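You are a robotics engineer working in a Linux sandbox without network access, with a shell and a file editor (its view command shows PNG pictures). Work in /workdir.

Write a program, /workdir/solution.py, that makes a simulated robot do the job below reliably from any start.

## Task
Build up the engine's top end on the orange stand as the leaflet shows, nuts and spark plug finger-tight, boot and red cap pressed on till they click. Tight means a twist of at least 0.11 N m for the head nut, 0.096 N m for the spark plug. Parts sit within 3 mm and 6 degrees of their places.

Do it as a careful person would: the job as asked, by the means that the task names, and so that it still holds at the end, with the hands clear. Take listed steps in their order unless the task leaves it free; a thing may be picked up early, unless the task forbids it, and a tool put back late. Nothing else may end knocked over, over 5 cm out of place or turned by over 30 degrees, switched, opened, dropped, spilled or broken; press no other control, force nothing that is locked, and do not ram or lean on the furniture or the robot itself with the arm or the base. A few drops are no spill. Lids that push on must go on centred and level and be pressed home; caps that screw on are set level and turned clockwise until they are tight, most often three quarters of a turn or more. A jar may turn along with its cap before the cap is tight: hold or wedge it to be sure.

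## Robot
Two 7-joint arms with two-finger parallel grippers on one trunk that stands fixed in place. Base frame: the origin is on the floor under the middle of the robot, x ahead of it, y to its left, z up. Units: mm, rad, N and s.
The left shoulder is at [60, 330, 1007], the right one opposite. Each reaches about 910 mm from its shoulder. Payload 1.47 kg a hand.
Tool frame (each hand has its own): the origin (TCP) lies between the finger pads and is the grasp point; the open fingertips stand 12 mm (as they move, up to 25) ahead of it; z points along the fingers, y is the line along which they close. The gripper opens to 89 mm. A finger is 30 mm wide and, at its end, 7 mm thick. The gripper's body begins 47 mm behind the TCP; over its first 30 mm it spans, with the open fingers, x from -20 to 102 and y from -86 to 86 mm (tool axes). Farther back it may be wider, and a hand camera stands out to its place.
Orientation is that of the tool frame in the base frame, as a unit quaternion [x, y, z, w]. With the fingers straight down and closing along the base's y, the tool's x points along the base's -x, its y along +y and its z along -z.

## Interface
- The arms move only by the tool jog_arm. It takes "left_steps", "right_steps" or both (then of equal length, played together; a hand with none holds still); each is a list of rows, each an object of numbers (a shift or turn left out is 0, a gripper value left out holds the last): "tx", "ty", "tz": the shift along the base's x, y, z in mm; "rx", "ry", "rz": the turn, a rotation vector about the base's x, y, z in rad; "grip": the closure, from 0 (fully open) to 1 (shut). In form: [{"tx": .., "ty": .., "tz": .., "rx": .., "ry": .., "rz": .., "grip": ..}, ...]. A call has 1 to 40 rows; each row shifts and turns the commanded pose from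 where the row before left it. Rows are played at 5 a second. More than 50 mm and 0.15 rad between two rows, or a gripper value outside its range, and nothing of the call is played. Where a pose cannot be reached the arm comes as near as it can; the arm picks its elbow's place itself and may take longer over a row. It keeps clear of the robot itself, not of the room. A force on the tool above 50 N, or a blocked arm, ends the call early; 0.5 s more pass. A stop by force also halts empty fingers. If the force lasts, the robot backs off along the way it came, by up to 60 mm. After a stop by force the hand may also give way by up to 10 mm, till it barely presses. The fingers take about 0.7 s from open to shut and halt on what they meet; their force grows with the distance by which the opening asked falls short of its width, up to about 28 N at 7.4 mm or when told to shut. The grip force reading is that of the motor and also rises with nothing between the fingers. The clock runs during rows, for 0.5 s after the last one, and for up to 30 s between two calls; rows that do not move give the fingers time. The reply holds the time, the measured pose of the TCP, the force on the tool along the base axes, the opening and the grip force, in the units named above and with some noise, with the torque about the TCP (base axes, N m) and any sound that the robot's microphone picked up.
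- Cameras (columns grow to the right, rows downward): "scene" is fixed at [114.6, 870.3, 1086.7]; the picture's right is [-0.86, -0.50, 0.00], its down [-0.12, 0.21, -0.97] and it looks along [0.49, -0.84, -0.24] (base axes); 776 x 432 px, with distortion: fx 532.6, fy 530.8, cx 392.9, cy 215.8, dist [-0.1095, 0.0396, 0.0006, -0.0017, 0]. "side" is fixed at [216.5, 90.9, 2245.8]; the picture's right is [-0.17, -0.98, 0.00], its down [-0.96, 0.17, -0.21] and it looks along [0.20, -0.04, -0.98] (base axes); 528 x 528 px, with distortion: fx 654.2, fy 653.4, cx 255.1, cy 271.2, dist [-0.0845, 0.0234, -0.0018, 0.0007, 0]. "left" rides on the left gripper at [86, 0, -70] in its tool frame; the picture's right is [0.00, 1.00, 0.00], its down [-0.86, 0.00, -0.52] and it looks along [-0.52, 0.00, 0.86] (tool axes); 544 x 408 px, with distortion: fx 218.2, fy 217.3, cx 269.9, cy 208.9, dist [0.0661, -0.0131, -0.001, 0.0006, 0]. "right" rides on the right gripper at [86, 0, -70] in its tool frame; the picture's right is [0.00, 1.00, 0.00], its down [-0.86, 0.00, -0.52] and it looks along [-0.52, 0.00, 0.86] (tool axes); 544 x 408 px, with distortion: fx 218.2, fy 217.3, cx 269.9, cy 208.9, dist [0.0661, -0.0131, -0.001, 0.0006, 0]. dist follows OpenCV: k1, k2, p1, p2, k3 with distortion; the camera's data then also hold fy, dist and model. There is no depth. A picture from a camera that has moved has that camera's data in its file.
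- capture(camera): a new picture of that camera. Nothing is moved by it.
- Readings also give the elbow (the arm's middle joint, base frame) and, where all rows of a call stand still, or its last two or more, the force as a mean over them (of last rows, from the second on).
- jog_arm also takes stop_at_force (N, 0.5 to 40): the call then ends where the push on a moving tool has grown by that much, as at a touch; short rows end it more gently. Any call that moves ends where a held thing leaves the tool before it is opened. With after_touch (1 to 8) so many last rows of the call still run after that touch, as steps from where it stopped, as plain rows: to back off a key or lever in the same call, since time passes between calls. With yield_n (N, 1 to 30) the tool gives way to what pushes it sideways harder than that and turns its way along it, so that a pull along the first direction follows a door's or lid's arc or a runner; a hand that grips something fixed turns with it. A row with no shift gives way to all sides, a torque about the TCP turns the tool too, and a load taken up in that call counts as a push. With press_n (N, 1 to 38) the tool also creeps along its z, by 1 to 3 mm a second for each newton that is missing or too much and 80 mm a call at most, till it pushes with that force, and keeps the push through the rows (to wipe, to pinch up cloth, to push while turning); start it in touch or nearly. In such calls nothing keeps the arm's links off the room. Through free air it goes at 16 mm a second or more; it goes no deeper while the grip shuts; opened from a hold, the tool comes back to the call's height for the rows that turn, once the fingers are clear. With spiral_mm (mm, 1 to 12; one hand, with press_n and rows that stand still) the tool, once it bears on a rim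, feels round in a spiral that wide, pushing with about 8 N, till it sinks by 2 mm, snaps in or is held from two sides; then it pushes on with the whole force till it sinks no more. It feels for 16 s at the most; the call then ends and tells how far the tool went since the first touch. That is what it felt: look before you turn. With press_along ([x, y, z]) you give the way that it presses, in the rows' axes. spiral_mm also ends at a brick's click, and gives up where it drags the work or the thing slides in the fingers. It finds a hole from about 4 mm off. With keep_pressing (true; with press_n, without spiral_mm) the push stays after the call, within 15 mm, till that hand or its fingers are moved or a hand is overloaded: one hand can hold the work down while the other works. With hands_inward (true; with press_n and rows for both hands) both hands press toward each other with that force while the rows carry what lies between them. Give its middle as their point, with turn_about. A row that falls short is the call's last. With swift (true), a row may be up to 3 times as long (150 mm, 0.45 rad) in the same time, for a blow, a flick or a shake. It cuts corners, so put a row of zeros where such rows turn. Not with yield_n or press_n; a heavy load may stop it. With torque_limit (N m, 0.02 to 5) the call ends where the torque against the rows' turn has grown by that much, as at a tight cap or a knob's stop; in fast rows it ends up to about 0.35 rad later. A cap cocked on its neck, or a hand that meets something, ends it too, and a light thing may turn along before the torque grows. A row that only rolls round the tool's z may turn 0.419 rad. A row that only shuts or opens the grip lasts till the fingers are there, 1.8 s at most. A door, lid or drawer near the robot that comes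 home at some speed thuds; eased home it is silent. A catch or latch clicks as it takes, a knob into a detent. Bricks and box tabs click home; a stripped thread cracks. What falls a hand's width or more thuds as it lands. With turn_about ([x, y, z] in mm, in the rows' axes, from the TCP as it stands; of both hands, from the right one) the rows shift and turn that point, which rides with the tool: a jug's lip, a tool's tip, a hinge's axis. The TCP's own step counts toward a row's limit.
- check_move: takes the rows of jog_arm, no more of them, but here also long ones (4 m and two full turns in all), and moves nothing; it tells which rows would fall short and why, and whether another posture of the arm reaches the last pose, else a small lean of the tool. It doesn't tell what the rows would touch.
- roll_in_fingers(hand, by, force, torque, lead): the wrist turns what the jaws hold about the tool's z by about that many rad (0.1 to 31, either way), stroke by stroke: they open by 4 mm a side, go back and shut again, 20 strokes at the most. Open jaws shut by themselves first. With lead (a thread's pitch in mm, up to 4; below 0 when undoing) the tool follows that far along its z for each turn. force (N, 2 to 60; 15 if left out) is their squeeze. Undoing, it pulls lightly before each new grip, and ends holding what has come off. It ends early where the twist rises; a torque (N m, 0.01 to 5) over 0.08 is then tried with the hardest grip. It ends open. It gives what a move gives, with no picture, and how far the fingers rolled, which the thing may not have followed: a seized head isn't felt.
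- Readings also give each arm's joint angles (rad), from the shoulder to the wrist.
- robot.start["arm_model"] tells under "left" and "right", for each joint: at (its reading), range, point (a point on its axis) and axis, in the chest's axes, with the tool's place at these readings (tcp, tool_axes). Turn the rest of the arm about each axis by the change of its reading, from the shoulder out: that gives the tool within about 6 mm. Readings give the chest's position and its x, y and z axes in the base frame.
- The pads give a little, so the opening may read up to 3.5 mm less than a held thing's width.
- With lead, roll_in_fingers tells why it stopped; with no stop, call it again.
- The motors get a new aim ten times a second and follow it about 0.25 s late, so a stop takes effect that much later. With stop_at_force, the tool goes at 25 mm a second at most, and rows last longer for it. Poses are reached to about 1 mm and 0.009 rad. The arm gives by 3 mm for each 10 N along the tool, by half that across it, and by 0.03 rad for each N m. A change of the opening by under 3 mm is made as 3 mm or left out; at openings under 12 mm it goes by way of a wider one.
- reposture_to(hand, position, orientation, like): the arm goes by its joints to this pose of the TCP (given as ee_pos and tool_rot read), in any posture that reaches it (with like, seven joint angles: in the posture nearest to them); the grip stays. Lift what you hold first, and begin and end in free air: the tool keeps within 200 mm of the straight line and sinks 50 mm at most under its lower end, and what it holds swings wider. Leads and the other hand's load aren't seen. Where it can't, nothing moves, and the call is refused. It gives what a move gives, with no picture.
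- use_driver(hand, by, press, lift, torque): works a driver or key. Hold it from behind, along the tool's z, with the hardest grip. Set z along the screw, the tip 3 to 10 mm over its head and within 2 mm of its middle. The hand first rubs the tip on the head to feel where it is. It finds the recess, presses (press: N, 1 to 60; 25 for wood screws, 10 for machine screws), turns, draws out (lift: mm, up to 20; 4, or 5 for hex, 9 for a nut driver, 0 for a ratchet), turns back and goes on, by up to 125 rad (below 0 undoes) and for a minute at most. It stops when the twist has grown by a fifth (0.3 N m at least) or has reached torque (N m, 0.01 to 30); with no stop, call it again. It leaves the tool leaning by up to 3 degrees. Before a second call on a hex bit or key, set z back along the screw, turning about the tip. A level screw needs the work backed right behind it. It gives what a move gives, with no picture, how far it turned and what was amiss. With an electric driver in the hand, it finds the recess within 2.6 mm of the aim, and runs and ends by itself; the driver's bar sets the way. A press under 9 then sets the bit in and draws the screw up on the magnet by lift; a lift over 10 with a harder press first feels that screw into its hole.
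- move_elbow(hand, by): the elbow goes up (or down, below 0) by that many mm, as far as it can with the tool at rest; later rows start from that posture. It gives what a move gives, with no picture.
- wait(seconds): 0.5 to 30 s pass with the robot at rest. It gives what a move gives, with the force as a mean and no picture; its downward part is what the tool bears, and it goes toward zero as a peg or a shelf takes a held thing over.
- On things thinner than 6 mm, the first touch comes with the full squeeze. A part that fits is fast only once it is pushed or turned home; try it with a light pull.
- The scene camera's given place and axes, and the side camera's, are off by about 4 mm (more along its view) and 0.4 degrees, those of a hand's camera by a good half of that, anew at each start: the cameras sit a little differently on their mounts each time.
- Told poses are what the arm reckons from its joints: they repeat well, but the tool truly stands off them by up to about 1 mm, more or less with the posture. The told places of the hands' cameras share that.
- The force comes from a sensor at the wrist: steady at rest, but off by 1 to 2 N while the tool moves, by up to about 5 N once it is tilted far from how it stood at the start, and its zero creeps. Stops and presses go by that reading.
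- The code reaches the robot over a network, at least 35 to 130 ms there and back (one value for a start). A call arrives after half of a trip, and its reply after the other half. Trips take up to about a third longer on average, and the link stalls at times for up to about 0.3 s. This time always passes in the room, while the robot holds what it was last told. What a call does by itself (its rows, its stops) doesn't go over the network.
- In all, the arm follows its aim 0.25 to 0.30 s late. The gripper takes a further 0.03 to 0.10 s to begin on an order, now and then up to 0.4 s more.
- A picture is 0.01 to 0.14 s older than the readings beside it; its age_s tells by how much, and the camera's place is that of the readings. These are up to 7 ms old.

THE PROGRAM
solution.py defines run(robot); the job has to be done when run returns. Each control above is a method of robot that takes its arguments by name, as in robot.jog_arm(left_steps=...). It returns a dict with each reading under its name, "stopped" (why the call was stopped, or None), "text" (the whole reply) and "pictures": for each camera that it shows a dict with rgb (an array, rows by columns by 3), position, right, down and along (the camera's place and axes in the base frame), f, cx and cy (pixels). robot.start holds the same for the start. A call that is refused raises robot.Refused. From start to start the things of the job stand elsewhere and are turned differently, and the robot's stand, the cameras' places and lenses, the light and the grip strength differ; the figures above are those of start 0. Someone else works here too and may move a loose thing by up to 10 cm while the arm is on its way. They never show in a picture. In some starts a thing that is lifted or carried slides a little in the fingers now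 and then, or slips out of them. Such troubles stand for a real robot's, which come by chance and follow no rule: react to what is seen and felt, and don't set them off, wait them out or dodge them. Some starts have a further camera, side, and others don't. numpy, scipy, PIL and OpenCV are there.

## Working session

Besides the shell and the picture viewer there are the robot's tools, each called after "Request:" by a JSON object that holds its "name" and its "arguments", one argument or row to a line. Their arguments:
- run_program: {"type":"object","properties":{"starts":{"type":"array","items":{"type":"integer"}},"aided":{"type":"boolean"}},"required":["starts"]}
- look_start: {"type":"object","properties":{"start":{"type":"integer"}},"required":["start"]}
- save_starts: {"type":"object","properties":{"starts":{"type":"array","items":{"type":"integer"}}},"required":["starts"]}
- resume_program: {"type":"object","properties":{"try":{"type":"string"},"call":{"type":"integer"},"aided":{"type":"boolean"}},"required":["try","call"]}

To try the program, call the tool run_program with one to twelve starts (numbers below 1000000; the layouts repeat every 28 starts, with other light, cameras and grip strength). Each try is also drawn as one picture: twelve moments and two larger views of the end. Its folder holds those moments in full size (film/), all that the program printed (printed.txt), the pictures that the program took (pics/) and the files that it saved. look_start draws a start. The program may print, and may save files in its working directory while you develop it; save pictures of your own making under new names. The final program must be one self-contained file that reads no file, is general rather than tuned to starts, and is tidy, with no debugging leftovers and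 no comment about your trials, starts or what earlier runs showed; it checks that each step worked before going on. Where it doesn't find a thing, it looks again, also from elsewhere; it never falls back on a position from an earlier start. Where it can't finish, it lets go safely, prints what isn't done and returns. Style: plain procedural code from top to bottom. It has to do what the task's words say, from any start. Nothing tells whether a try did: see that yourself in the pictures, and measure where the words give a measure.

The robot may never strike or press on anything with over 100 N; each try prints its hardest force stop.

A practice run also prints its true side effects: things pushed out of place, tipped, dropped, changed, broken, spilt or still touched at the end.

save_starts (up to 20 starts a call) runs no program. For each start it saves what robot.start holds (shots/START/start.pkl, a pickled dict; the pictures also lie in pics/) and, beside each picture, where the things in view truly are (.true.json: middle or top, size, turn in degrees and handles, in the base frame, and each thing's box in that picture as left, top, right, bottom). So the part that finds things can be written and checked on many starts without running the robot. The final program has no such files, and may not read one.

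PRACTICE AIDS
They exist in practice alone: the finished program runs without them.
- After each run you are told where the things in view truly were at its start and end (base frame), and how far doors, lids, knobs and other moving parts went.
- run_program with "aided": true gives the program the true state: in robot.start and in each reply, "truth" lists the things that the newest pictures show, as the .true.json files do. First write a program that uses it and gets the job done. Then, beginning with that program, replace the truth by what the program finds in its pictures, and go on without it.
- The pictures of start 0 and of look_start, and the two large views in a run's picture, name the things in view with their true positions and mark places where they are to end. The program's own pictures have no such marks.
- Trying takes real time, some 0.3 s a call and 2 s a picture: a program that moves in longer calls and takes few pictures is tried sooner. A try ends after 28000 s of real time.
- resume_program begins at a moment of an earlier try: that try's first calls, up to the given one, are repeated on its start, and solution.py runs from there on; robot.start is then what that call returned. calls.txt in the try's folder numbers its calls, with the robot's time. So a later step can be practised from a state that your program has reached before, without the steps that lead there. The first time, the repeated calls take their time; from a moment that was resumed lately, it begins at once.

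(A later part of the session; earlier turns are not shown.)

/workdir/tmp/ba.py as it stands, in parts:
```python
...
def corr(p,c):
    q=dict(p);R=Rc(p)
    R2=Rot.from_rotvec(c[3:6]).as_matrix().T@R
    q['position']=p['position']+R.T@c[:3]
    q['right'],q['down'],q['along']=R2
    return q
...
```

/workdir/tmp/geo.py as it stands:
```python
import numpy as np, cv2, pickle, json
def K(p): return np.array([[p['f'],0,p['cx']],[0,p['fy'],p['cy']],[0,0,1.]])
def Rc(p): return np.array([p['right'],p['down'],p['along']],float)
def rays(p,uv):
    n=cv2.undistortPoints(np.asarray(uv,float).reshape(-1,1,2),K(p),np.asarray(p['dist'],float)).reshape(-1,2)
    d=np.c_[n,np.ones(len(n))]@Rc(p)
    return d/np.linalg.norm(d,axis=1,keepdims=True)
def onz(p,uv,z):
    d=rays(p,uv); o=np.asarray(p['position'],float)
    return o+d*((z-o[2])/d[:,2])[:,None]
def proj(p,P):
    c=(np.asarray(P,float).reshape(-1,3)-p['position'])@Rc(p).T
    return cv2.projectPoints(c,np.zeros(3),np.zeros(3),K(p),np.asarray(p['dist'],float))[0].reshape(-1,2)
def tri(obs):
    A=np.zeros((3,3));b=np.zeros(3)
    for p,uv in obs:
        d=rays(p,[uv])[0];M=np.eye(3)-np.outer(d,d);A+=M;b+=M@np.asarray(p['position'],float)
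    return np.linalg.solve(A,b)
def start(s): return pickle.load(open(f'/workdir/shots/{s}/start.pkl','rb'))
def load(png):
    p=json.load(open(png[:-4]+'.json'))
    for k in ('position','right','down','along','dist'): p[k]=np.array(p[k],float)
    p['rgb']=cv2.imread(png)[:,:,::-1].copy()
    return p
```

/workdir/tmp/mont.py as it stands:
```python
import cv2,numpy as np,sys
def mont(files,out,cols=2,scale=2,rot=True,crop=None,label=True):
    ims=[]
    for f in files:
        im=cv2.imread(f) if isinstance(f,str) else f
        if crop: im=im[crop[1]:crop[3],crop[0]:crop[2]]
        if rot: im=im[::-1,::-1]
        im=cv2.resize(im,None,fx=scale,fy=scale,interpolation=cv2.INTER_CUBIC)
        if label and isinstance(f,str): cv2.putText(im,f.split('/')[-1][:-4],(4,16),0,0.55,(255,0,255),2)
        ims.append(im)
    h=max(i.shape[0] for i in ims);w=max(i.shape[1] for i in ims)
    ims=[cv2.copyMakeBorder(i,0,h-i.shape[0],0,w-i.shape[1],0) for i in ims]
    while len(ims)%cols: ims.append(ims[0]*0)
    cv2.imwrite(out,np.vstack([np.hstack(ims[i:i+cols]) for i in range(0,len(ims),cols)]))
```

View /workdir/tmp/a.png

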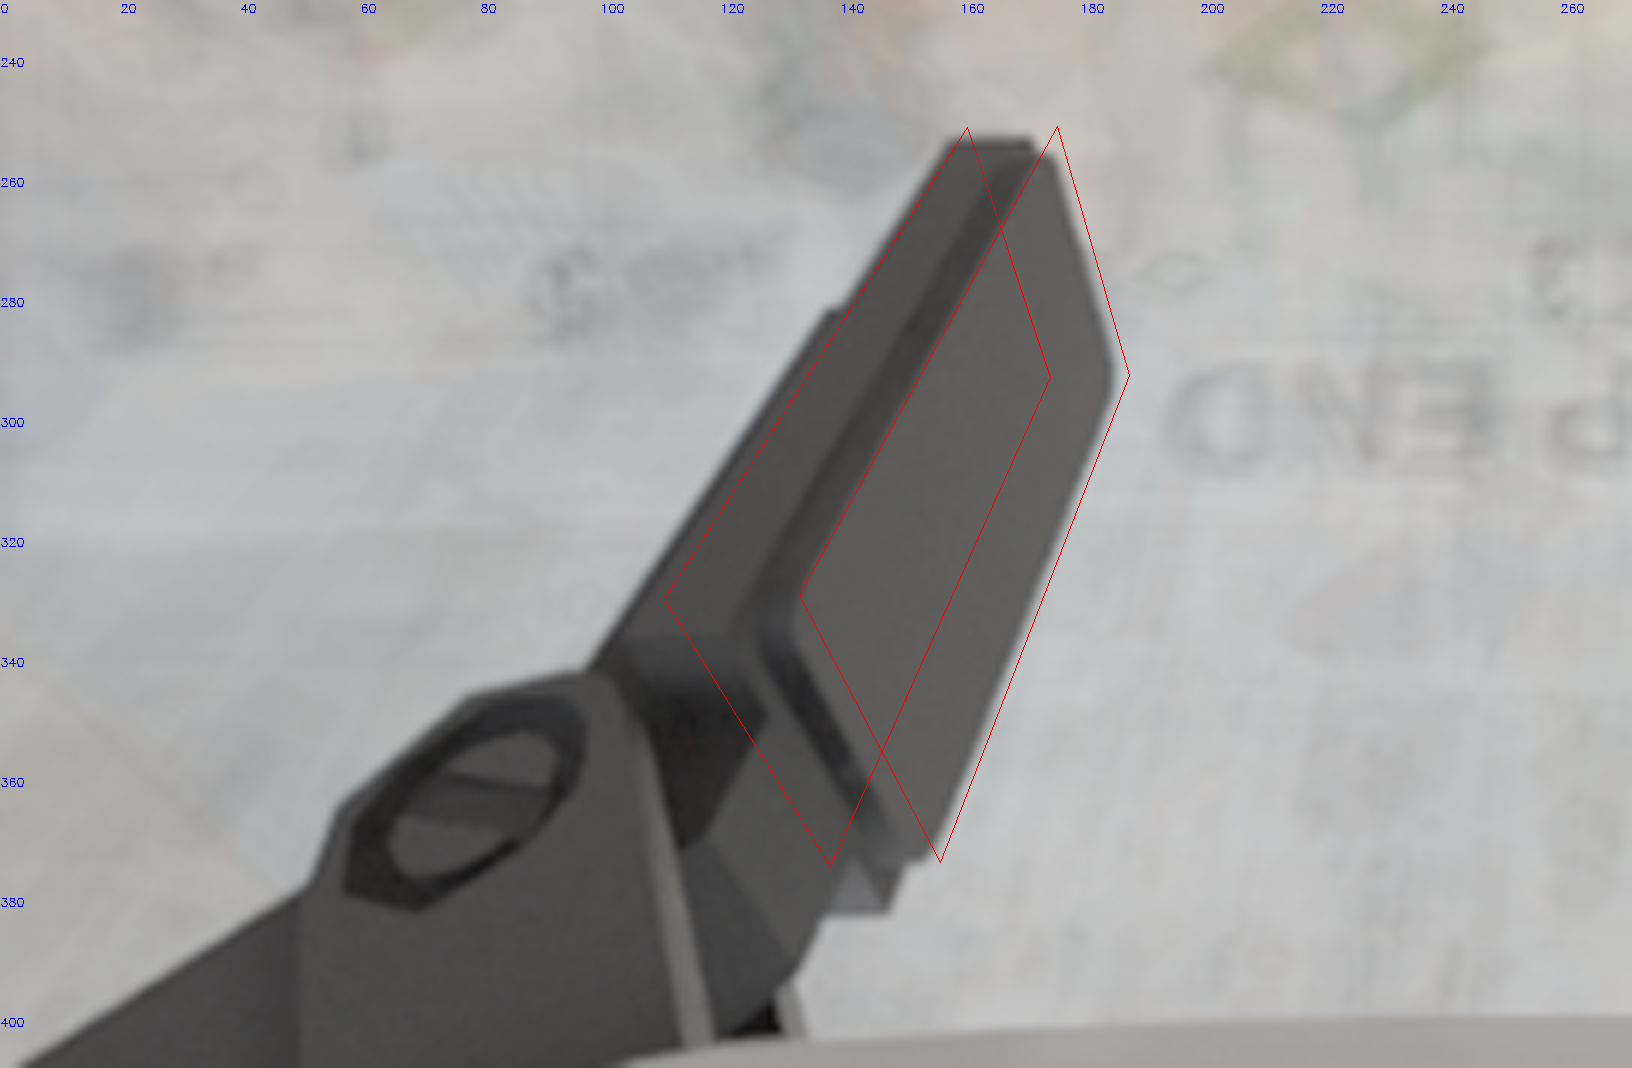

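View /workdir/tmp/b.png

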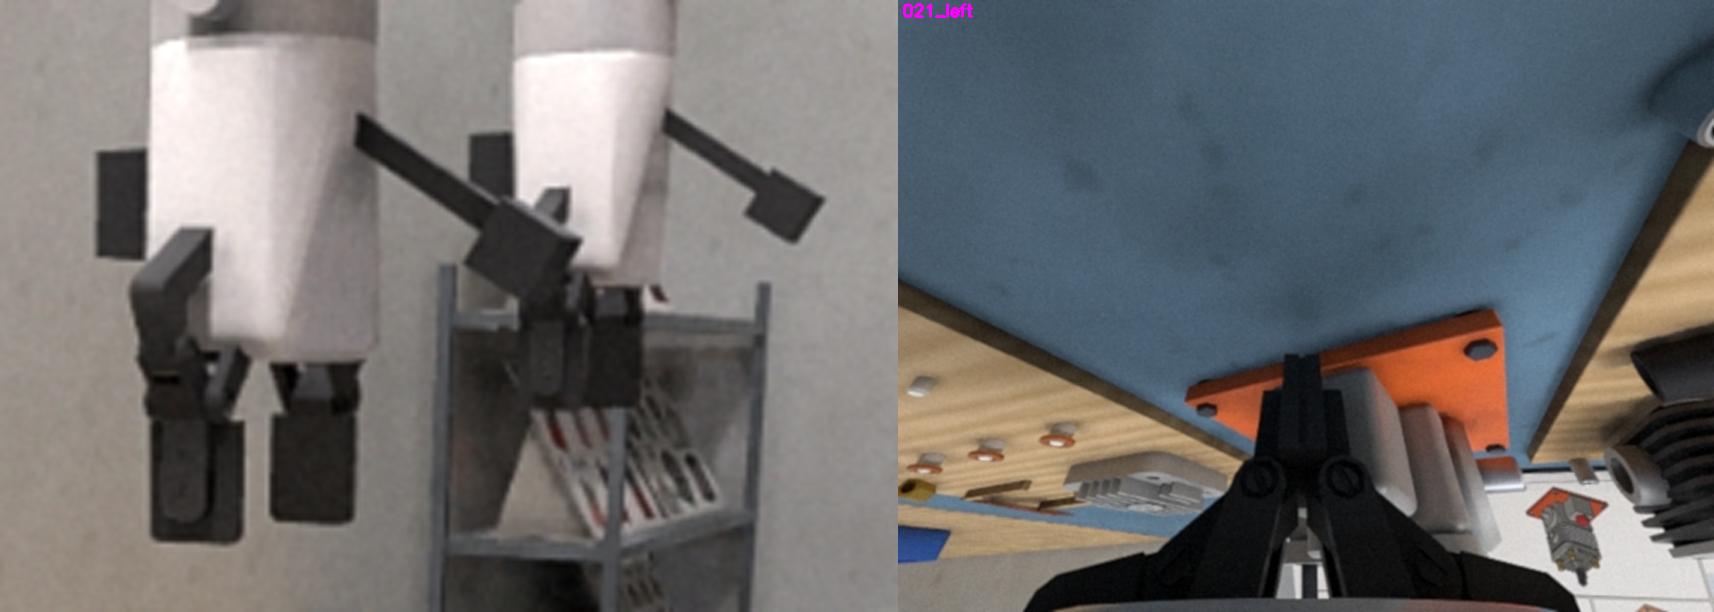

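```bash
cd /workdir/tmp; cat >> geo.py <<'E'
def plane(p,o,ex,ey,hw,hh,sc,grid=10):
    """picture resampled on the plane through o, ex to the right, ey up"""
    u=np.arange(-hw*sc,hw*sc+1)/sc;v=np.arange(hh*sc,-hh*sc-1,-1)/sc
    U,V=np.meshgrid(u,v);P=np.array(o)+U[...,None]*np.array(ex)+V[...,None]*np.array(ey)
    uv=proj(p,P.reshape(-1,3)).reshape(*U.shape,2).astype(np.float32)
    im=cv2.remap(p['rgb'][:,:,::-1],uv[...,0],uv[...,1],cv2.INTER_CUBIC)
    im=(255*(im/255.)**0.8).astype(np.uint8)
    if grid:
        o2=im.copy()
        for k in range(-(hw//grid)*grid,hw+1,grid):
            x=int((k+hw)*sc);cv2.line(o2,(x,0),(x,im.shape[0]),(255,255,0),1);cv2.putText(im,str(k),(x+2,12),0,.4,(255,0,255),1)
        for k in range(-(hh//grid)*grid,hh+1,grid):
            y=int((hh-k)*sc);cv2.line(o2,(0,y),(im.shape[1],y),(255,255,0),1);cv2.putText(im,str(k),(0,y-2),0,.4,(255,0,255),1)
        im=cv2.addWeighted(im,.7,o2,.3,0)
    return im
def ax(a): a=np.radians(a);return np.array([np.cos(a),np.sin(a),0]),np.array([-np.sin(a),np.cos(a),0])
E
cat > m1.py <<'E'
from ba import *
from mont import mont
C=pickle.load(open('cal.pkl','rb'))
def L(r,n): return corr(load(f'/workdir/runs/{r}_start0/pics/{n:03d}_left.png'),C[0,'left'])
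def unc(x,y,k): # montage px -> image px
    return (450-1-((x-936*(k%2)+.5)/2.6-.5),300-1-((y-780*(k//2)+.5)/2.6-.5))
V=[L('005',n) for n in (3,5,8,15)]
pts={'nl top':[(443,290),(1383,233),(346,1022),(1380,977)],'nr top':[(616,205),(1553,191),(621,1006),(1540,967)],'fl top':[(332,178),(1275,184),(362,930),(1281,965)],'fr top':[(490,123),(1427,163),(553,920),(1424,959)],
'nl base':[(450,479),(1388,523),(377,1290),(1382,1286)],'nr base':[(582,386),(1535,436),(587,1268),(1532,1219)],'piston':[(470,303),(1409,327),(473,1107),(1406,1101)],'neck':[(601,517),(1571,567),(505,1434),(1571,1324)],
'bolt fl':[(295,445),(1200,549),None,(1184,1357)],'bolt nr':[(707,517),(1705,628),None,(1720,1435)],'corner nr':[(733,524),(1740,641),None,(1759,1455)],'corner fl':[(273,448),(1173,553),None,(1155,1365)],'shaft':[(330,514),(1240,605),None,(1224,1394)]}
ex,ey=ax(-84)
for k,v in pts.items():
    P=tri([(V[i],unc(*u,i)) for i,u in enumerate(v) if u]);d=P-[663,-11,0]
    print(k,P.round(1),np.round([d@ex,d@ey],1))
E
python3 m1.py
```

```text
nl top [643.6  18.3 906.4] [-31.2 -16.3]
nr top [650.2 -45.7 906.8] [ 33.2 -16.4]
fl top [708.1  24.9 906.1] [-31.   48.6]
fr top [713.5 -39.1 906.6] [33.2 47.3]
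nl base [642.5  18.4 815.8] [-31.4 -17.3]
nr base [649.6 -45.9 816.1] [ 33.3 -16.9]
piston [678.4 -10.5 856.5] [ 1.1 15.3]
neck [605.7 -18.2 815.2] [  1.2 -57.7]
bolt fl [725.5  61.2 753.6] [-65.2  69.7]
bolt nr [602.6 -85.1 754.6] [ 67.4 -67.8]
corner nr [596.6 -97.1 747.4] [ 78.7 -75. ]
corner fl [731.9  70.7 750.4] [-74.1  77.1]
shaft [672.5  57.4 777.3] [-67.   16.6]
```

```bash
cd /workdir/tmp; cat > m2.py <<'E'
from ba import *
from mont import mont
C=pickle.load(open('cal.pkl','rb'))
def L(r,n): return corr(load(f'/workdir/runs/{r}_start0/pics/{n:03d}_left.png'),C[0,'left'])
def Rr(r,n): return load(f'/workdir/runs/{r}_start0/pics/{n:03d}_right.png')
ims=[plane(L('004',25),[715,317,758.5],*ax(-90),55,55,5.5),plane(L('004',32),[712,166,809],*ax(-90),55,55,5.5),
plane(Rr('004',49),[709,-203,775],*ax(-87),55,55,5.5),plane(Rr('004',49),[709,-203,761],*ax(-87),55,55,5.5),
plane(L('004',36),[678.5,-9.4,816],*ax(-84),100,100,3.025),plane(L('004',36),[678.5,-9.4,749],*ax(-84),100,100,3.025)]
mont(ims,'a.png',3,1,rot=False)
E
python3 m2.py
```

```text
(no output)
```

View /workdir/tmp/a.png

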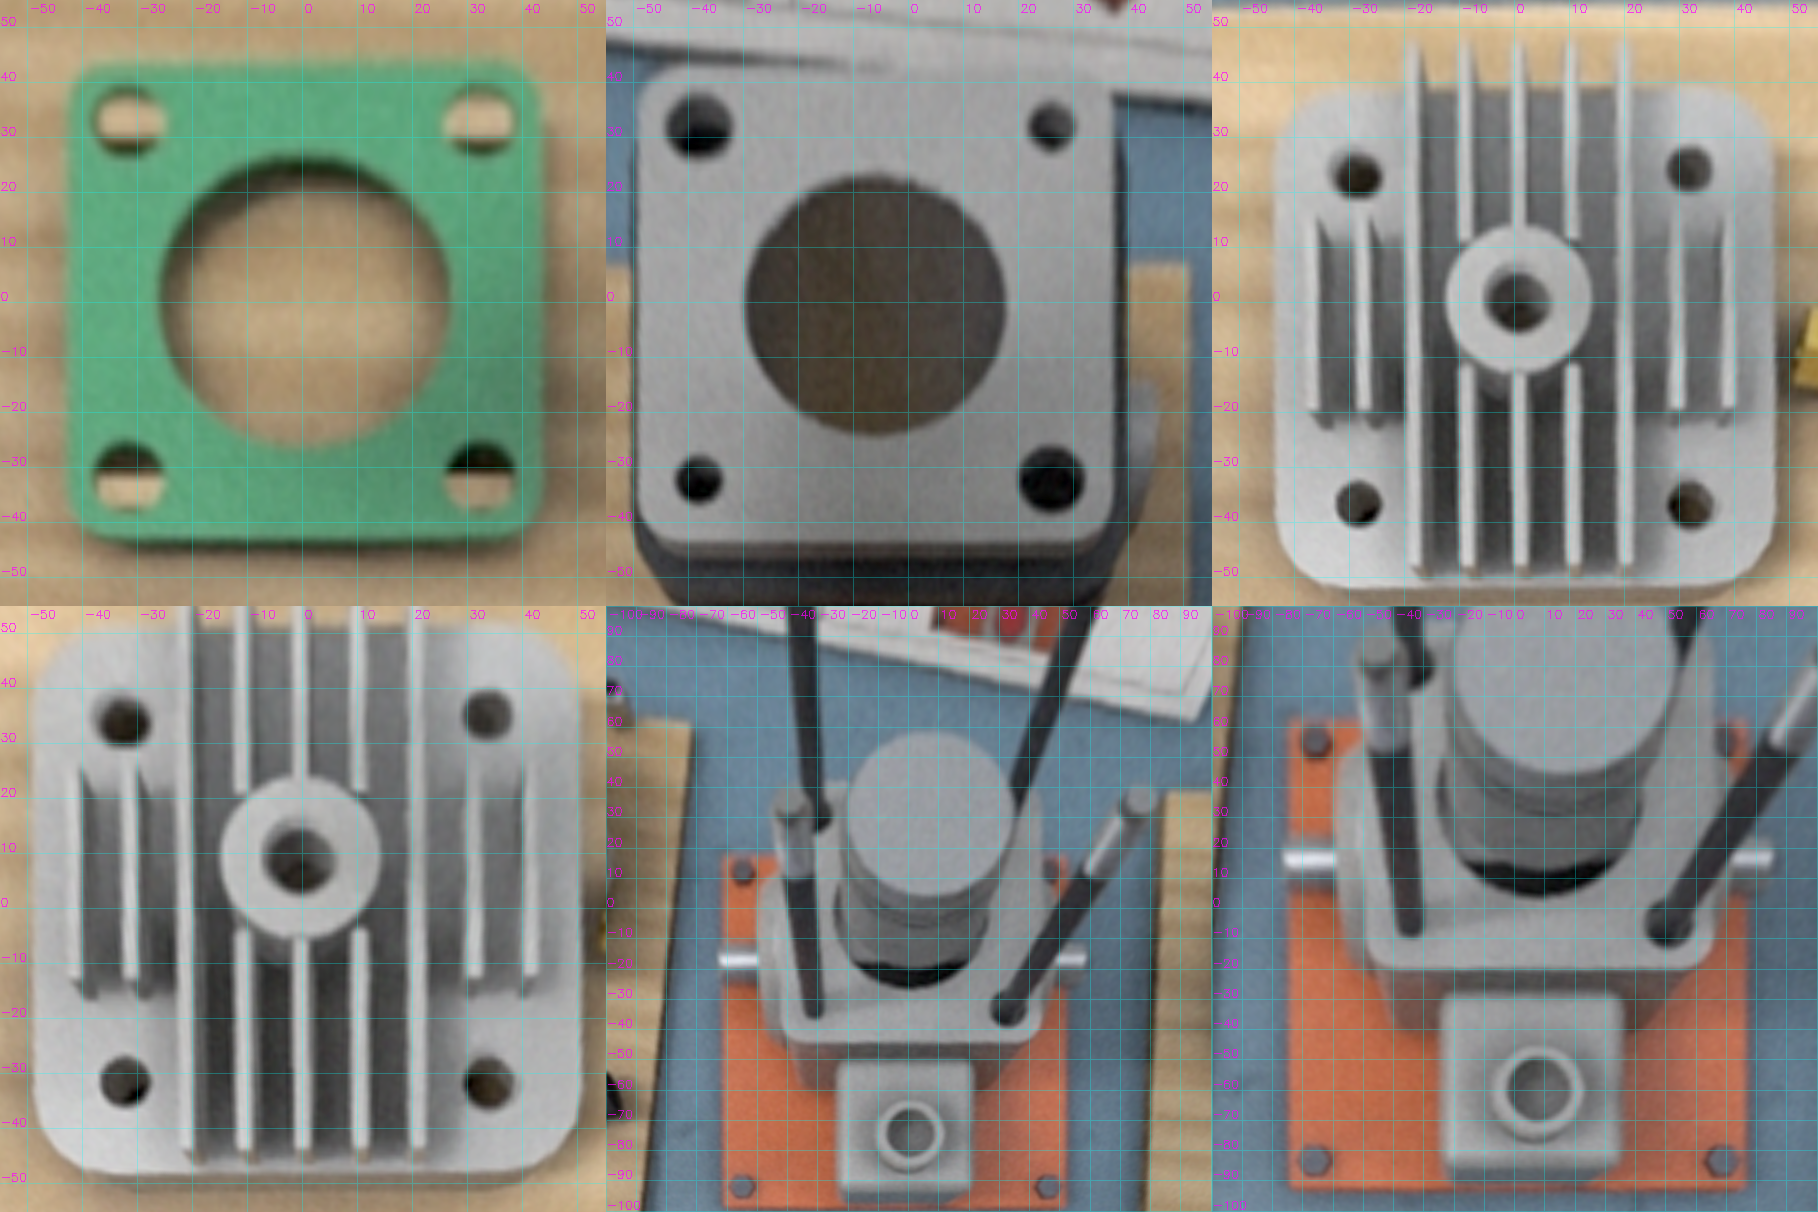

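```bash
cd /workdir; cat > dev/x1.py <<'E'
import numpy as np, cv2, pickle, os, time
from scipy.spatial.transform import Rotation as Rot
np.set_printoptions(precision=2,suppress=True,linewidth=200)
S={};RB=[None]
LOG=open('log.txt','a',buffering=1)
def log(*a): print(*a,file=LOG)
def upd(r):
    S.update({k:v for k,v in r.items() if k!='pictures'}); return r
def pose(h): return np.array(S[h+'_ee_pos']), Rot.from_quat(S[h+'_tool_rot']).as_matrix()
def rz(a): return Rot.from_euler('z',a,degrees=True).as_matrix()
def ry(a): return Rot.from_euler('y',a,degrees=True).as_matrix()
DOWN=np.diag([-1.,1,-1])
def tool(camaz,lean=0):
    "camera toward azimuth camaz; lean>0: camera on top"
    return rz(camaz)@ry(-lean)@np.diag([1.,-1,-1])
def extra(r):
    return ' | '.join(l for l in r['text'].split('\n') if not l.startswith(('left_','right_','time','chest','left joints','right joints')))
def show(h,r,tag=''):
    log(tag,S['time'],pose(h)[0],'F',S[h+'_ft_force'],'M',S[h+'_moment'],'op',S[h+'_opening'],S[h+'_gripper_force'],extra(r))
def jog(h,rows,tag='',**kw):
    r=upd(RB[0].jog_arm(**{h+'_steps':rows},**kw))
    if tag is not None: show(h,r,tag)
    return r
def row(d=(0,0,0),w=(0,0,0),**k): return dict(zip(('tx','ty','tz','rx','ry','rz'),map(float,np.r_[d,w])),**k)
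def move(h,p,R=None,op=None,step=45,tag=None,**kw):
    p0,R0=pose(h)
    if R is None: R=R0
    if p is None: p=p0
    d=np.array(p,float)-p0; w=Rot.from_matrix(R@R0.T).as_rotvec()
    n=int(min(40,max(1,np.ceil(np.linalg.norm(d)/step),np.ceil(np.linalg.norm(w)/0.14))))
    rw=row(d/n,w/n)
    if op is not None: rw['grip']=float(np.clip(1-op/89,0,1))
    r=jog(h,[rw]*n,tag,**kw)
    e=pose(h)[0]-p
    if np.linalg.norm(e)>3 and tag is None: show(h,r,f'SHORT {e} {S[h+"_joint angles"]}')
    return r
def fine(h,p,R=None):
    R=pose(h)[1] if R is None else R
    move(h,p,R);move(h,p,R)
def rel(h,d,**kw): return move(h,pose(h)[0]+d,**kw)
def grip(h,op,tag='grip'): return jog(h,[{'grip':float(np.clip(1-op/89,0,1))}],tag)
def cap(c): return RB[0].capture(camera=c)['pictures'][c]
def wait(h,tag='wait'):
    r=upd(RB[0].wait(seconds=0.5));show(h,r,tag)
def tip(op): return 25-13*(op/89)**2
def truth(n): return [t for t in RB[0].capture(camera='side')['truth'] if t['name']==n]
def turn(h,p,azs,lean=0):
    for a in azs[:-1]: move(h,p,tool(a))
    move(h,p,tool(azs[-1],lean))
def engine(x,y,z=0,c=(678.0,-9.4),yaw=-84): return np.r_[c,z]+rz(yaw)@[x,y,0]
E
cat dev/x1.py > solution.py; cat >> solution.py <<'E'
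def run(robot):
    RB[0]=robot;upd(robot.start);k=int(os.getcwd().split('start')[-1])//28
    L,Rr='left','right'
    if k==0:
        move(Rr,[400,-350,1080])
        turn(L,[520,50,1000],[270,6],40)
        R=tool(6,40);p=engine(0,-32,842)
        move(L,p-R[:,2]*110,R);cap(L);fine(L,p-R[:,2]*50,R);move(L,p,R,step=10,stop_at_force=8,tag='in');cap(L)
        grip(L,0);cap('scene')
        for i in range(4): rel(L,[-4,0,0],tag='drag')
        cap('scene')
        rel(L,[-70,0,0],step=6,tag='drag');cap('scene')
        for i in range(4): rel(L,[0,0,2],tag='lift')
        cap('scene');log(truth('crankcase'))
        rel(L,[0,0,-8],tag='down')
        grip(L,89);rel(L,-R[:,2]*120);cap(L)
    if k==1:
        move(Rr,[400,-350,1080])
        turn(L,[600,317,900],[270]);R=tool(270)
        fine(L,[715,317,790],R);cap(L)
        move(L,[715,317,757.7+12-5],R,step=5,stop_at_force=3,tag='gasket');cap(L)
        grip(L,83);grip(L,78);cap(L);rel(L,[0,0,40],tag='up');cap(L);grip(L,0);cap(L);cap('scene');log(truth('base gasket'))
        rel(L,[0,0,-39],step=10,tag='dn');grip(L,89);rel(L,[0,0,100])
        turn(L,[712,172,870],[0]);R=tool(0);fine(L,[712,172,835],R);cap(L);wait(L)
        move(L,[712,172,805],R,step=5,stop_at_force=4,tag='barrel');rel(L,[0,0,.7]);grip(L,0);cap(L);rel(L,[0,0,30],step=10);wait(L);cap(L);cap('scene')
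        rel(L,[-100,0,0]);rel(L,[100,0,0]);wait(L);log(truth('cylinder barrel'))
        rel(L,[0,0,-35],step=5,stop_at_force=8,tag='dn');grip(L,89);rel(L,[0,0,100])
    if k==2:
        move(L,[400,350,1080])
        # nut at 502,-272, yaw 45
        turn(Rr,[480,-270,900],[90,0]);cap(Rr)
        for a in (0,30,-30):
            turn(Rr,[500,-270,850],[a]);cap(Rr)
        log(robot.check_move(right_steps=[row((400,0,0))])['text'])
        r=robot.check_move(right_steps=[row((10,0,0)),row(w=(0,0,-5))]);log({k:v for k,v in r.items() if k!='truth'})
        r=robot.check_move(right_steps=[row((10,0,0))]);log({k:v for k,v in r.items() if k!='truth'})
        log('small steps');p0=pose(Rr)[0]
        for d in (0,0,.3,.3,.3,.3,-.3,-.3,-.3,-.3,1,-1,0,20,0,-20,0): jog(Rr,[row((d,0,0))],None);log(d,pose(Rr)[0]-p0,S['time'])
        for d in (.3,.3,.3,-.3,-.3,-.3): jog(Rr,[row((0,0,d))],None);log(d,pose(Rr)[0]-p0)
        for g in (80,60,40,20,10,0):
            grip(Rr,g,None);cap(Rr);op=S[Rr+'_opening']
            move(Rr,[520,-330,790],tool(0));move(Rr,[520,-330,750],step=2,stop_at_force=2);wait(Rr,f'touch {g}');rel(Rr,[0,0,40])
        p=[450,-300,1000]
        move(Rr,p)
        t=time.time();r=upd(robot.reposture_to(hand=Rr,position=p,orientation=list(Rot.from_matrix(tool(180,-30)).as_quat())));show(Rr,r,'repost');log(S['right_joint angles'],time.time()-t)
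E
```

```text
(no output)
```

Request:
{"name": "run_program", "arguments": {
  "starts": [0,28,56],
  "aided": true
}}

```text
start 0: the program ran to its end; ended at 32 s after 28 calls; force stops 0; side effects: none; picture: runs/007_start0/film.png
truly, at the start (base frame, mm): crankcase middle [663.0, -11.0, 823.0], turned -84.0 degrees; base gasket middle [715.0, 317.0, 758.0], turned -90.0 degrees; cylinder barrel middle [712.0, 166.0, 779.0], turned -90.0 degrees; hollow dowel middle [787.0, 122.0, 757.0], turned -152.0 degrees; hollow dowel middle [490.0, 400.0, 748.0], turned 176.0 degrees; hollow dowel middle [542.0, 400.0, 748.0], turned 127.0 degrees; hollow dowel middle [515.0, 86.0, 748.0], turned 27.0 degrees; head gasket middle [759.0, -412.0, 752.0], turned -36.0 degrees; cylinder head middle [709.0, -203.0, 762.0], turned -87.0 degrees; copper washer middle [600.0, -180.0, 758.0], turned -87.0 degrees; copper washer middle [604.0, -239.0, 758.0], turned -87.0 degrees; copper washer middle [607.0, -299.0, 758.0], turned -87.0 degrees; copper washer middle [611.0, -359.0, 758.0], turned -87.0 degrees; head nut middle [489.0, -161.0, 755.0], turned 118.0 degrees; head nut middle [653.0, -388.0, 755.0], turned 55.0 degrees; head nut middle [502.0, -272.0, 755.0], turned 45.0 degrees
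truly, at the end (base frame, mm): crankcase middle [610.0, -8.0, 823.0], turned -95.0 degrees; base gasket middle [715.0, 317.0, 758.0], turned -90.0 degrees; cylinder barrel middle [712.0, 166.0, 779.0], turned -90.0 degrees; hollow dowel middle [787.0, 122.0, 757.0], turned -152.0 degrees; hollow dowel middle [490.0, 400.0, 748.0], turned 176.0 degrees; hollow dowel middle [542.0, 400.0, 748.0], turned 127.0 degrees; hollow dowel middle [515.0, 86.0, 748.0], turned 27.0 degrees; head gasket middle [759.0, -412.0, 752.0], turned -36.0 degrees; cylinder head middle [709.0, -203.0, 762.0], turned -87.0 degrees; copper washer middle [600.0, -180.0, 758.0], turned -87.0 degrees; copper washer middle [604.0, -239.0, 758.0], turned -87.0 degrees; copper washer middle [607.0, -299.0, 758.0], turned -87.0 degrees; copper washer middle [611.0, -359.0, 758.0], turned -87.0 degrees; head nut middle [489.0, -161.0, 755.0], turned 118.0 degrees; head nut middle [653.0, -388.0, 755.0], turned 55.0 degrees; head nut middle [502.0, -272.0, 755.0], turned 45.0 degrees

start 28: the program ran to its end; ended at 43 s after 39 calls; force stops 0; side effects: none; picture: runs/007_start28/film.png
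truly, at the start (base frame, mm): crankcase middle [663.0, -11.0, 823.0], turned -84.0 degrees; base gasket middle [715.0, 317.0, 758.0], turned -90.0 degrees; cylinder barrel middle [712.0, 166.0, 779.0], turned -90.0 degrees; hollow dowel middle [787.0, 122.0, 757.0], turned -152.0 degrees; hollow dowel middle [490.0, 400.0, 748.0], turned 176.0 degrees; hollow dowel middle [542.0, 400.0, 748.0], turned 127.0 degrees; hollow dowel middle [515.0, 86.0, 748.0], turned 27.0 degrees; head gasket middle [759.0, -412.0, 752.0], turned -36.0 degrees; cylinder head middle [709.0, -203.0, 762.0], turned -87.0 degrees; copper washer middle [600.0, -180.0, 758.0], turned -87.0 degrees; copper washer middle [604.0, -239.0, 758.0], turned -87.0 degrees; copper washer middle [607.0, -299.0, 758.0], turned -87.0 degrees; copper washer middle [611.0, -359.0, 758.0], turned -87.0 degrees; head nut middle [489.0, -161.0, 755.0], turned 118.0 degrees; head nut middle [653.0, -388.0, 755.0], turned 55.0 degrees; head nut middle [502.0, -272.0, 755.0], turned 45.0 degrees
truly, at the end (base frame, mm): crankcase middle [663.0, -11.0, 823.0], turned -84.0 degrees; base gasket middle [715.0, 318.0, 758.0], turned -90.0 degrees; cylinder barrel middle [711.0, 166.0, 779.0], turned -90.0 degrees; hollow dowel middle [787.0, 122.0, 757.0], turned -152.0 degrees; hollow dowel middle [490.0, 400.0, 748.0], turned 176.0 degrees; hollow dowel middle [542.0, 400.0, 748.0], turned 127.0 degrees; hollow dowel middle [515.0, 86.0, 748.0], turned 27.0 degrees; head gasket middle [759.0, -412.0, 752.0], turned -36.0 degrees; cylinder head middle [709.0, -203.0, 762.0], turned -87.0 degrees; copper washer middle [600.0, -180.0, 758.0], turned -87.0 degrees; copper washer middle [604.0, -239.0, 758.0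], turned -87.0 degrees; copper washer middle [607.0, -299.0, 758.0], turned -87.0 degrees; copper washer middle [611.0, -359.0, 758.0], turned -87.0 degrees; head nut middle [489.0, -161.0, 755.0], turned 118.0 degrees; head nut middle [653.0, -388.0, 755.0], turned 55.0 degrees; head nut middle [502.0, -272.0, 755.0], turned 45.0 degrees

start 56: the program ran to its end; ended at 82 s after 74 calls; force stops 0; side effects: none; picture: runs/007_start56/film.png
truly, at the start (base frame, mm): crankcase middle [663.0, -11.0, 823.0], turned -84.0 degrees; base gasket middle [715.0, 317.0, 758.0], turned -90.0 degrees; cylinder barrel middle [712.0, 166.0, 779.0], turned -90.0 degrees; hollow dowel middle [787.0, 122.0, 757.0], turned -152.0 degrees; hollow dowel middle [490.0, 400.0, 748.0], turned 176.0 degrees; hollow dowel middle [542.0, 400.0, 748.0], turned 127.0 degrees; hollow dowel middle [515.0, 86.0, 748.0], turned 27.0 degrees; head gasket middle [759.0, -412.0, 752.0], turned -36.0 degrees; cylinder head middle [709.0, -203.0, 762.0], turned -87.0 degrees; copper washer middle [600.0, -180.0, 758.0], turned -87.0 degrees; copper washer middle [604.0, -239.0, 758.0], turned -87.0 degrees; copper washer middle [607.0, -299.0, 758.0], turned -87.0 degrees; copper washer middle [611.0, -359.0, 758.0], turned -87.0 degrees; head nut middle [489.0, -161.0, 755.0], turned 118.0 degrees; head nut middle [653.0, -388.0, 755.0], turned 55.0 degrees; head nut middle [502.0, -272.0, 755.0], turned 45.0 degrees
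truly, at the end (base frame, mm): crankcase middle [663.0, -11.0, 823.0], turned -84.0 degrees; base gasket middle [715.0, 317.0, 758.0], turned -90.0 degrees; cylinder barrel middle [712.0, 166.0, 779.0], turned -90.0 degrees; hollow dowel middle [787.0, 122.0, 757.0], turned -152.0 degrees; hollow dowel middle [490.0, 400.0, 748.0], turned 176.0 degrees; hollow dowel middle [542.0, 400.0, 748.0], turned 127.0 degrees; hollow dowel middle [515.0, 86.0, 748.0], turned 27.0 degrees; head gasket middle [759.0, -412.0, 752.0], turned -36.0 degrees; cylinder head middle [709.0, -203.0, 762.0], turned -87.0 degrees; copper washer middle [600.0, -180.0, 758.0], turned -87.0 degrees; copper washer middle [604.0, -239.0, 758.0], turned -87.0 degrees; copper washer middle [607.0, -299.0, 758.0], turned -87.0 degrees; copper washer middle [611.0, -359.0, 758.0], turned -87.0 degrees; head nut middle [489.0, -161.0, 755.0], turned 118.0 degrees; head nut middle [653.0, -388.0, 755.0], turned 55.0 degrees; head nut middle [502.0, -272.0, 755.0], turned 45.0 degrees
```

```bash
cd /workdir; for d in runs/007*; do echo == $d; cut -c1-330 $d/log.txt; tail -3 $d/printed.txt; done
```

```text
== runs/007_start0
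in 13.9 [645.8 -11.9 841.9] F [0.0, 0.0, 0.0] M [-0.02, 0.0, -0.01] op 88.8 0.1 
grip 15.9 [645.4 -12.4 841.8] F [-1.5, -0.3, -0.1] M [-0.32, -0.01, -0.33] op 71.6 28.1 
drag 17.0 [645.3 -12.4 841.8] F [6.5, -4.0, 0.1] M [0.26, -0.05, 0.22] op 71.6 28.0 
drag 17.9 [643.2 -12.  842.1] F [10.7, -4.1, -0.1] M [-0.22, -0.28, -0.13] op 71.6 28.5 
drag 18.8 [639.5 -11.2 841.9] F [10.9, -4.0, 0.1] M [-0.1, -0.24, -0.22] op 71.6 28.0 
drag 19.6 [636.1 -10.5 842.1] F [10.8, -3.7, -0.1] M [-0.08, -0.23, -0.2] op 71.6 28.0 
drag 23.3 [558.2 -19.5 844.7] F [0.7, 0.3, 0.4] M [-0.04, 0.12, -0.06] op 0.0 22.8 stopped in row 12 (left hand): the held thing left the tool; the commanded pose is now the measured one
lift 24.3 [557.6 -20.1 846.3] F [-0.2, -0.4, -0.2] M [0.03, -0.06, 0.03] op 0.0 22.7 
lift 25.2 [557.6 -19.9 848.5] F [-0.1, -0.1, -0.1] M [-0.01, -0.02, -0.01] op 0.0 22.8 
lift 26.1 [557.5 -20.1 850.4] F [-0.1, -0.2, -0.1] M [0.0, -0.03, 0.01] op 0.0 22.6 
lift 27.0 [557.5 -19.9 852.5] F [-0.2, -0.1, -0.2] M [0.0, -0.04, -0.01] op 0.0 23.2 
[{'name': 'crankcase', 'centre': [610.0, -8.0, 823.0], 'size': [150.0, 154.0, 167.0], 'yaw': -95.0, 'tilt': 0, 'foot_top_z': [740.0, 907.0]}]
down 28.2 [557.6 -20.4 844.9] F [0.1, -0.1, -0.1] M [-0.01, 0.0, 0.0] op 0.0 22.5 
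grip 29.9 [558.2 -20.3 844.5] F [-0.1, 0.0, 0.0] M [-0.02, -0.02, -0.01] op 88.4 0.1 
== runs/007_start28
gasket 9.7 [714.9 317.2 765.2] F [-0.5, 0.1, 0.2] M [-0.01, -0.08, 0.0] op 88.9 0.1 
grip 10.7 [714.7 317.3 765. ] F [-0.6, 0.2, 0.2] M [-0.03, -0.09, 0.0] op 86.0 6.8 
grip 12.2 [714.7 317.3 765.2] F [-0.4, 0.1, 0.4] M [-0.01, -0.06, 0.0] op 86.0 26.6 
up 13.9 [715.  317.8 804.2] F [-0.3, -0.4, 0.4] M [0.06, -0.06, 0.0] op 86.0 26.2 
grip 15.5 [714.5 317.6 805. ] F [-0.7, 0.5, -0.4] M [-0.07, -0.1, 0.0] op 86.0 26.7 
[{'name': 'base gasket', 'centre': [715.0, 317.0, 798.0], 'size': [86.0, 86.0, 2.0], 'yaw': -90.0, 'tilt': 0, 'foot_top_z': [798.0, 799.0]}]
dn 17.1 [714.9 317.8 765.6] F [0.2, -0.1, 0.3] M [0.02, 0.03, 0.01] op 86.0 26.1 
grip 18.1 [714.9 317.8 765.7] F [-0.1, 0.0, 0.2] M [0.01, -0.02, 0.0] op 88.9 0.1 
wait 26.5 [711.7 172.  833.9] F [-0.3, 0.0, 0.1] M [0.01, -0.05, 0.0] op 88.9 0.0 
barrel 28.0 [711.9 171.4 821.2] F [-0.9, -0.7, 1.1] M [0.08, -0.11, 0.02] op 88.9 0.5 stopped in row 5 (left hand): the force on the tool changed by as much as was asked; the commanded pose now lies on the row's line, as far along as the tool got
grip 30.5 [711.9 171.9 822.2] F [-0.3, -0.4, 0.1] M [0.06, -0.05, 0.01] op 0.0 22.7 
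wait 33.0 [712.  172.  851.6] F [-0.2, -0.3, -0.1] M [0.05, -0.03, 0.0] op 0.0 22.9 
wait 38.1 [710.8 171.7 851.7] F [-0.6, -0.3, -0.4] M [0.04, -0.07, 0.0] op 0.0 22.6 
[{'name': 'cylinder barrel', 'centre': [712.0, 166.0, 779.0], 'size': [104.0, 92.0, 60.0], 'yaw': -90.0, 'tilt': 0, 'foot_top_z': [749.0, 809.0]}]
dn 40.1 [711.1 172.  817.1] F [-0.1, -0.2, 0.1] M [0.04, 0.0, 0.0] op 0.0 22.3 
grip 41.5 [712.  171.7 819.3] F [-0.8, -0.2, 3.4] M [0.04, 0.01, -0.01] op 89.6 0.3 
SHORT [-1.2 -0.1 -3.4] [0.576, 0.867, -0.632, 1.038, 0.475, 1.37, 0.028] 42.7 [710.8 171.6 915.9] F [-0.3, 0.1, -0.8] M [-0.03, -0.04, 0.0] op 88.6 0.0 
== runs/007_start56
right hand would fall short: row 1 (row 1: the arm is stretched; short by 124.0 mm and 0.0 rad; no clear posture reaches the last pose from here)
{'stopped': None, 'text': 'right hand would fall short: row 2 (row 2: joint 7 at its end (1 is at the shoulder); short by 0.0 mm and 1.71 rad; another posture of the arm reaches the last pose)', 'right hand would fall short': 'row 2 (row 2: joint 7 at its end (1 is at the shoulder); short by 0.0 mm and 1.71 rad; another posture 
{'stopped': None, 'text': 'every row is in reach', 'every row is in reach': '', 'pictures': {}}
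small steps
0 [0.1 0.1 0.1] 15.4
0 [0.1 0.1 0.1] 16.3
0.3 [0.1 0.1 0.1] 17.1
0.3 [0.1 0.  0.1] 18.0
0.3 [0.3 0.  0. ] 18.8
0.3 [0.7 0.2 0.2] 19.7
-0.3 [0.7 0.2 0.2] 20.6
-0.3 [0.7 0.2 0.2] 21.4
-0.3 [-0.3  0.3  0.2] 22.3
-0.3 [-0.2  0.2  0.2] 23.2
1 [0.7 0.  0. ] 24.0
-1 [-0.5  0.5  0.3] 24.9
0 [-0.5  0.4  0.2] 25.8
20 [19.4 -0.3  0. ] 26.6
0 [19.2 -0.3  0.1] 27.5
-20 [-0.2  0.2  0.9] 28.4
0 [-0.4  0.2  0.9] 29.2
0.3 [-0.4  0.2  0.9]
0.3 [-0.4  0.2  0.9]
0.3 [-0.5 -0.1  1.8]
-0.3 [-0.3  0.1  0.7]
-0.3 [-0.3  0.1  0.8]
-0.3 [-0.3  0.1  0.8]
SHORT [-0.1  0.5 23.6] [0.693, 0.394, -0.681, 2.269, 0.452, 0.606, -0.328] 39.7 [ 519.9 -329.5  773.6] F [-0.1, -0.3, 0.4] M [0.04, -0.02, 0.0] op 80.0 0.1 stopped in row 10 (right hand): the force on the tool changed by as much as was asked; the commanded pose now lies on the row's line, as far along as the tool got
touch 80 40.8 [ 519.9 -329.5  773.6] F [-0.4, -0.1, 0.5] M [0.03, -0.04, 0.0] op 80.0 0.1 
SHORT [-0.5  0.3 20.1] [0.681, 0.403, -0.665, 2.264, 0.44, 0.604, -0.312] 47.1 [ 519.5 -329.7  770.1] F [-0.7, -0.1, 0.6] M [0.06, -0.1, 0.01] op 60.0 0.5 stopped in row 13 (right hand): the force on the tool changed by as much as was asked; the commanded pose now lies on the row's line, as far along as the tool got
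touch 60 48.2 [ 519.5 -329.7  770.1] F [-0.7, 0.0, 0.6] M [0.04, -0.1, 0.01] op 60.0 0.3 
SHORT [-0.4  0.3 23.2] [0.675, 0.391, -0.661, 2.265, 0.422, 0.607, -0.3] 53.9 [ 519.6 -329.7  773.2] F [-0.5, -0.1, 0.4] M [0.01, -0.01, 0.01] op 40.0 0.1 stopped in row 11 (right hand): the force on the tool changed by as much as was asked; the commanded pose now lies on the row's line, as far along as the tool got
touch 40 55.0 [ 519.6 -329.7  773.2] F [-0.6, -0.1, 0.4] M [0.01, -0.03, 0.01] op 40.0 0.1 
SHORT [-0.3  1.  24.2] [0.661, 0.384, -0.649, 2.265, 0.415, 0.607, -0.3] 60.7 [ 519.7 -329.   774.2] F [-0.4, -0.3, 0.3] M [0.05, -0.04, 0.01] op 20.0 0.1 stopped in row 10 (right hand): the force on the tool changed by as much as was asked; the commanded pose now lies on the row's line, as far along as the tool got
touch 20 61.8 [ 519.8 -329.   774.2] F [-0.3, -0.3, 0.1] M [0.05, -0.03, 0.0] op 20.0 0.0 
SHORT [ 0.2  0.8 24. ] [0.658, 0.382, -0.642, 2.269, 0.4, 0.599, -0.284] 67.4 [ 520.2 -329.2  774. ] F [-0.3, -0.4, 0.3] M [0.06, -0.06, 0.01] op 9.9 0.1 stopped in row 10 (right hand): the force on the tool changed by as much as was asked; the commanded pose now lies on the row's line, as far along as the tool got
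touch 10 68.5 [ 520.1 -329.2  774. ] F [-0.1, -0.2, 0.1] M [0.04, -0.03, 0.01] op 9.9 0.1 
SHORT [ 0.5  0.7 23.2] [0.639, 0.382, -0.625, 2.265, 0.401, 0.602, -0.29] 74.8 [ 520.5 -329.3  773.2] F [-0.4, -0.3, 0.3] M [0.03, -0.07, 0.01] op 0.0 22.4 stopped in row 11 (right hand): the force on the tool changed by as much as was asked; the commanded pose now lies on the row's line, as far along as the tool got
touch 0 75.9 [ 520.6 -329.3  773.1] F [-0.7, -0.3, 0.4] M [0.04, -0.08, 0.01] op 0.0 21.9 
repost 82.1 [ 449.8 -300.   999.9] F [-1.1, 0.2, 0.3] M [-0.03, -0.13, -0.01] op 0.0 22.5 
[1.049, -0.969, -0.805, 2.635, -1.049, 0.963, -2.297] 3.15629243850708
```

```bash
cd /workdir/tmp; python3 -c "
from mont import *
import glob
f=sorted(glob.glob('/workdir/runs/007_start0/pics/*scene.png'))[1:]
a=[cv2.imread(x)[110:330,270:540] for x in f[:3]]
a=[cv2.resize(x,(544,408),interpolation=cv2.INTER_CUBIC) for x in a]
g=sorted(glob.glob('/workdir/runs/007_start0/pics/*left.png'))[1:]
h=sorted(glob.glob('/workdir/runs/007_start28/pics/*left.png'))[1:]
mont(a+[cv2.imread(x) for x in g[:2]+[h[3]]],'a.png',3,1.1,rot=False)
"
```

```text
(no output)
```

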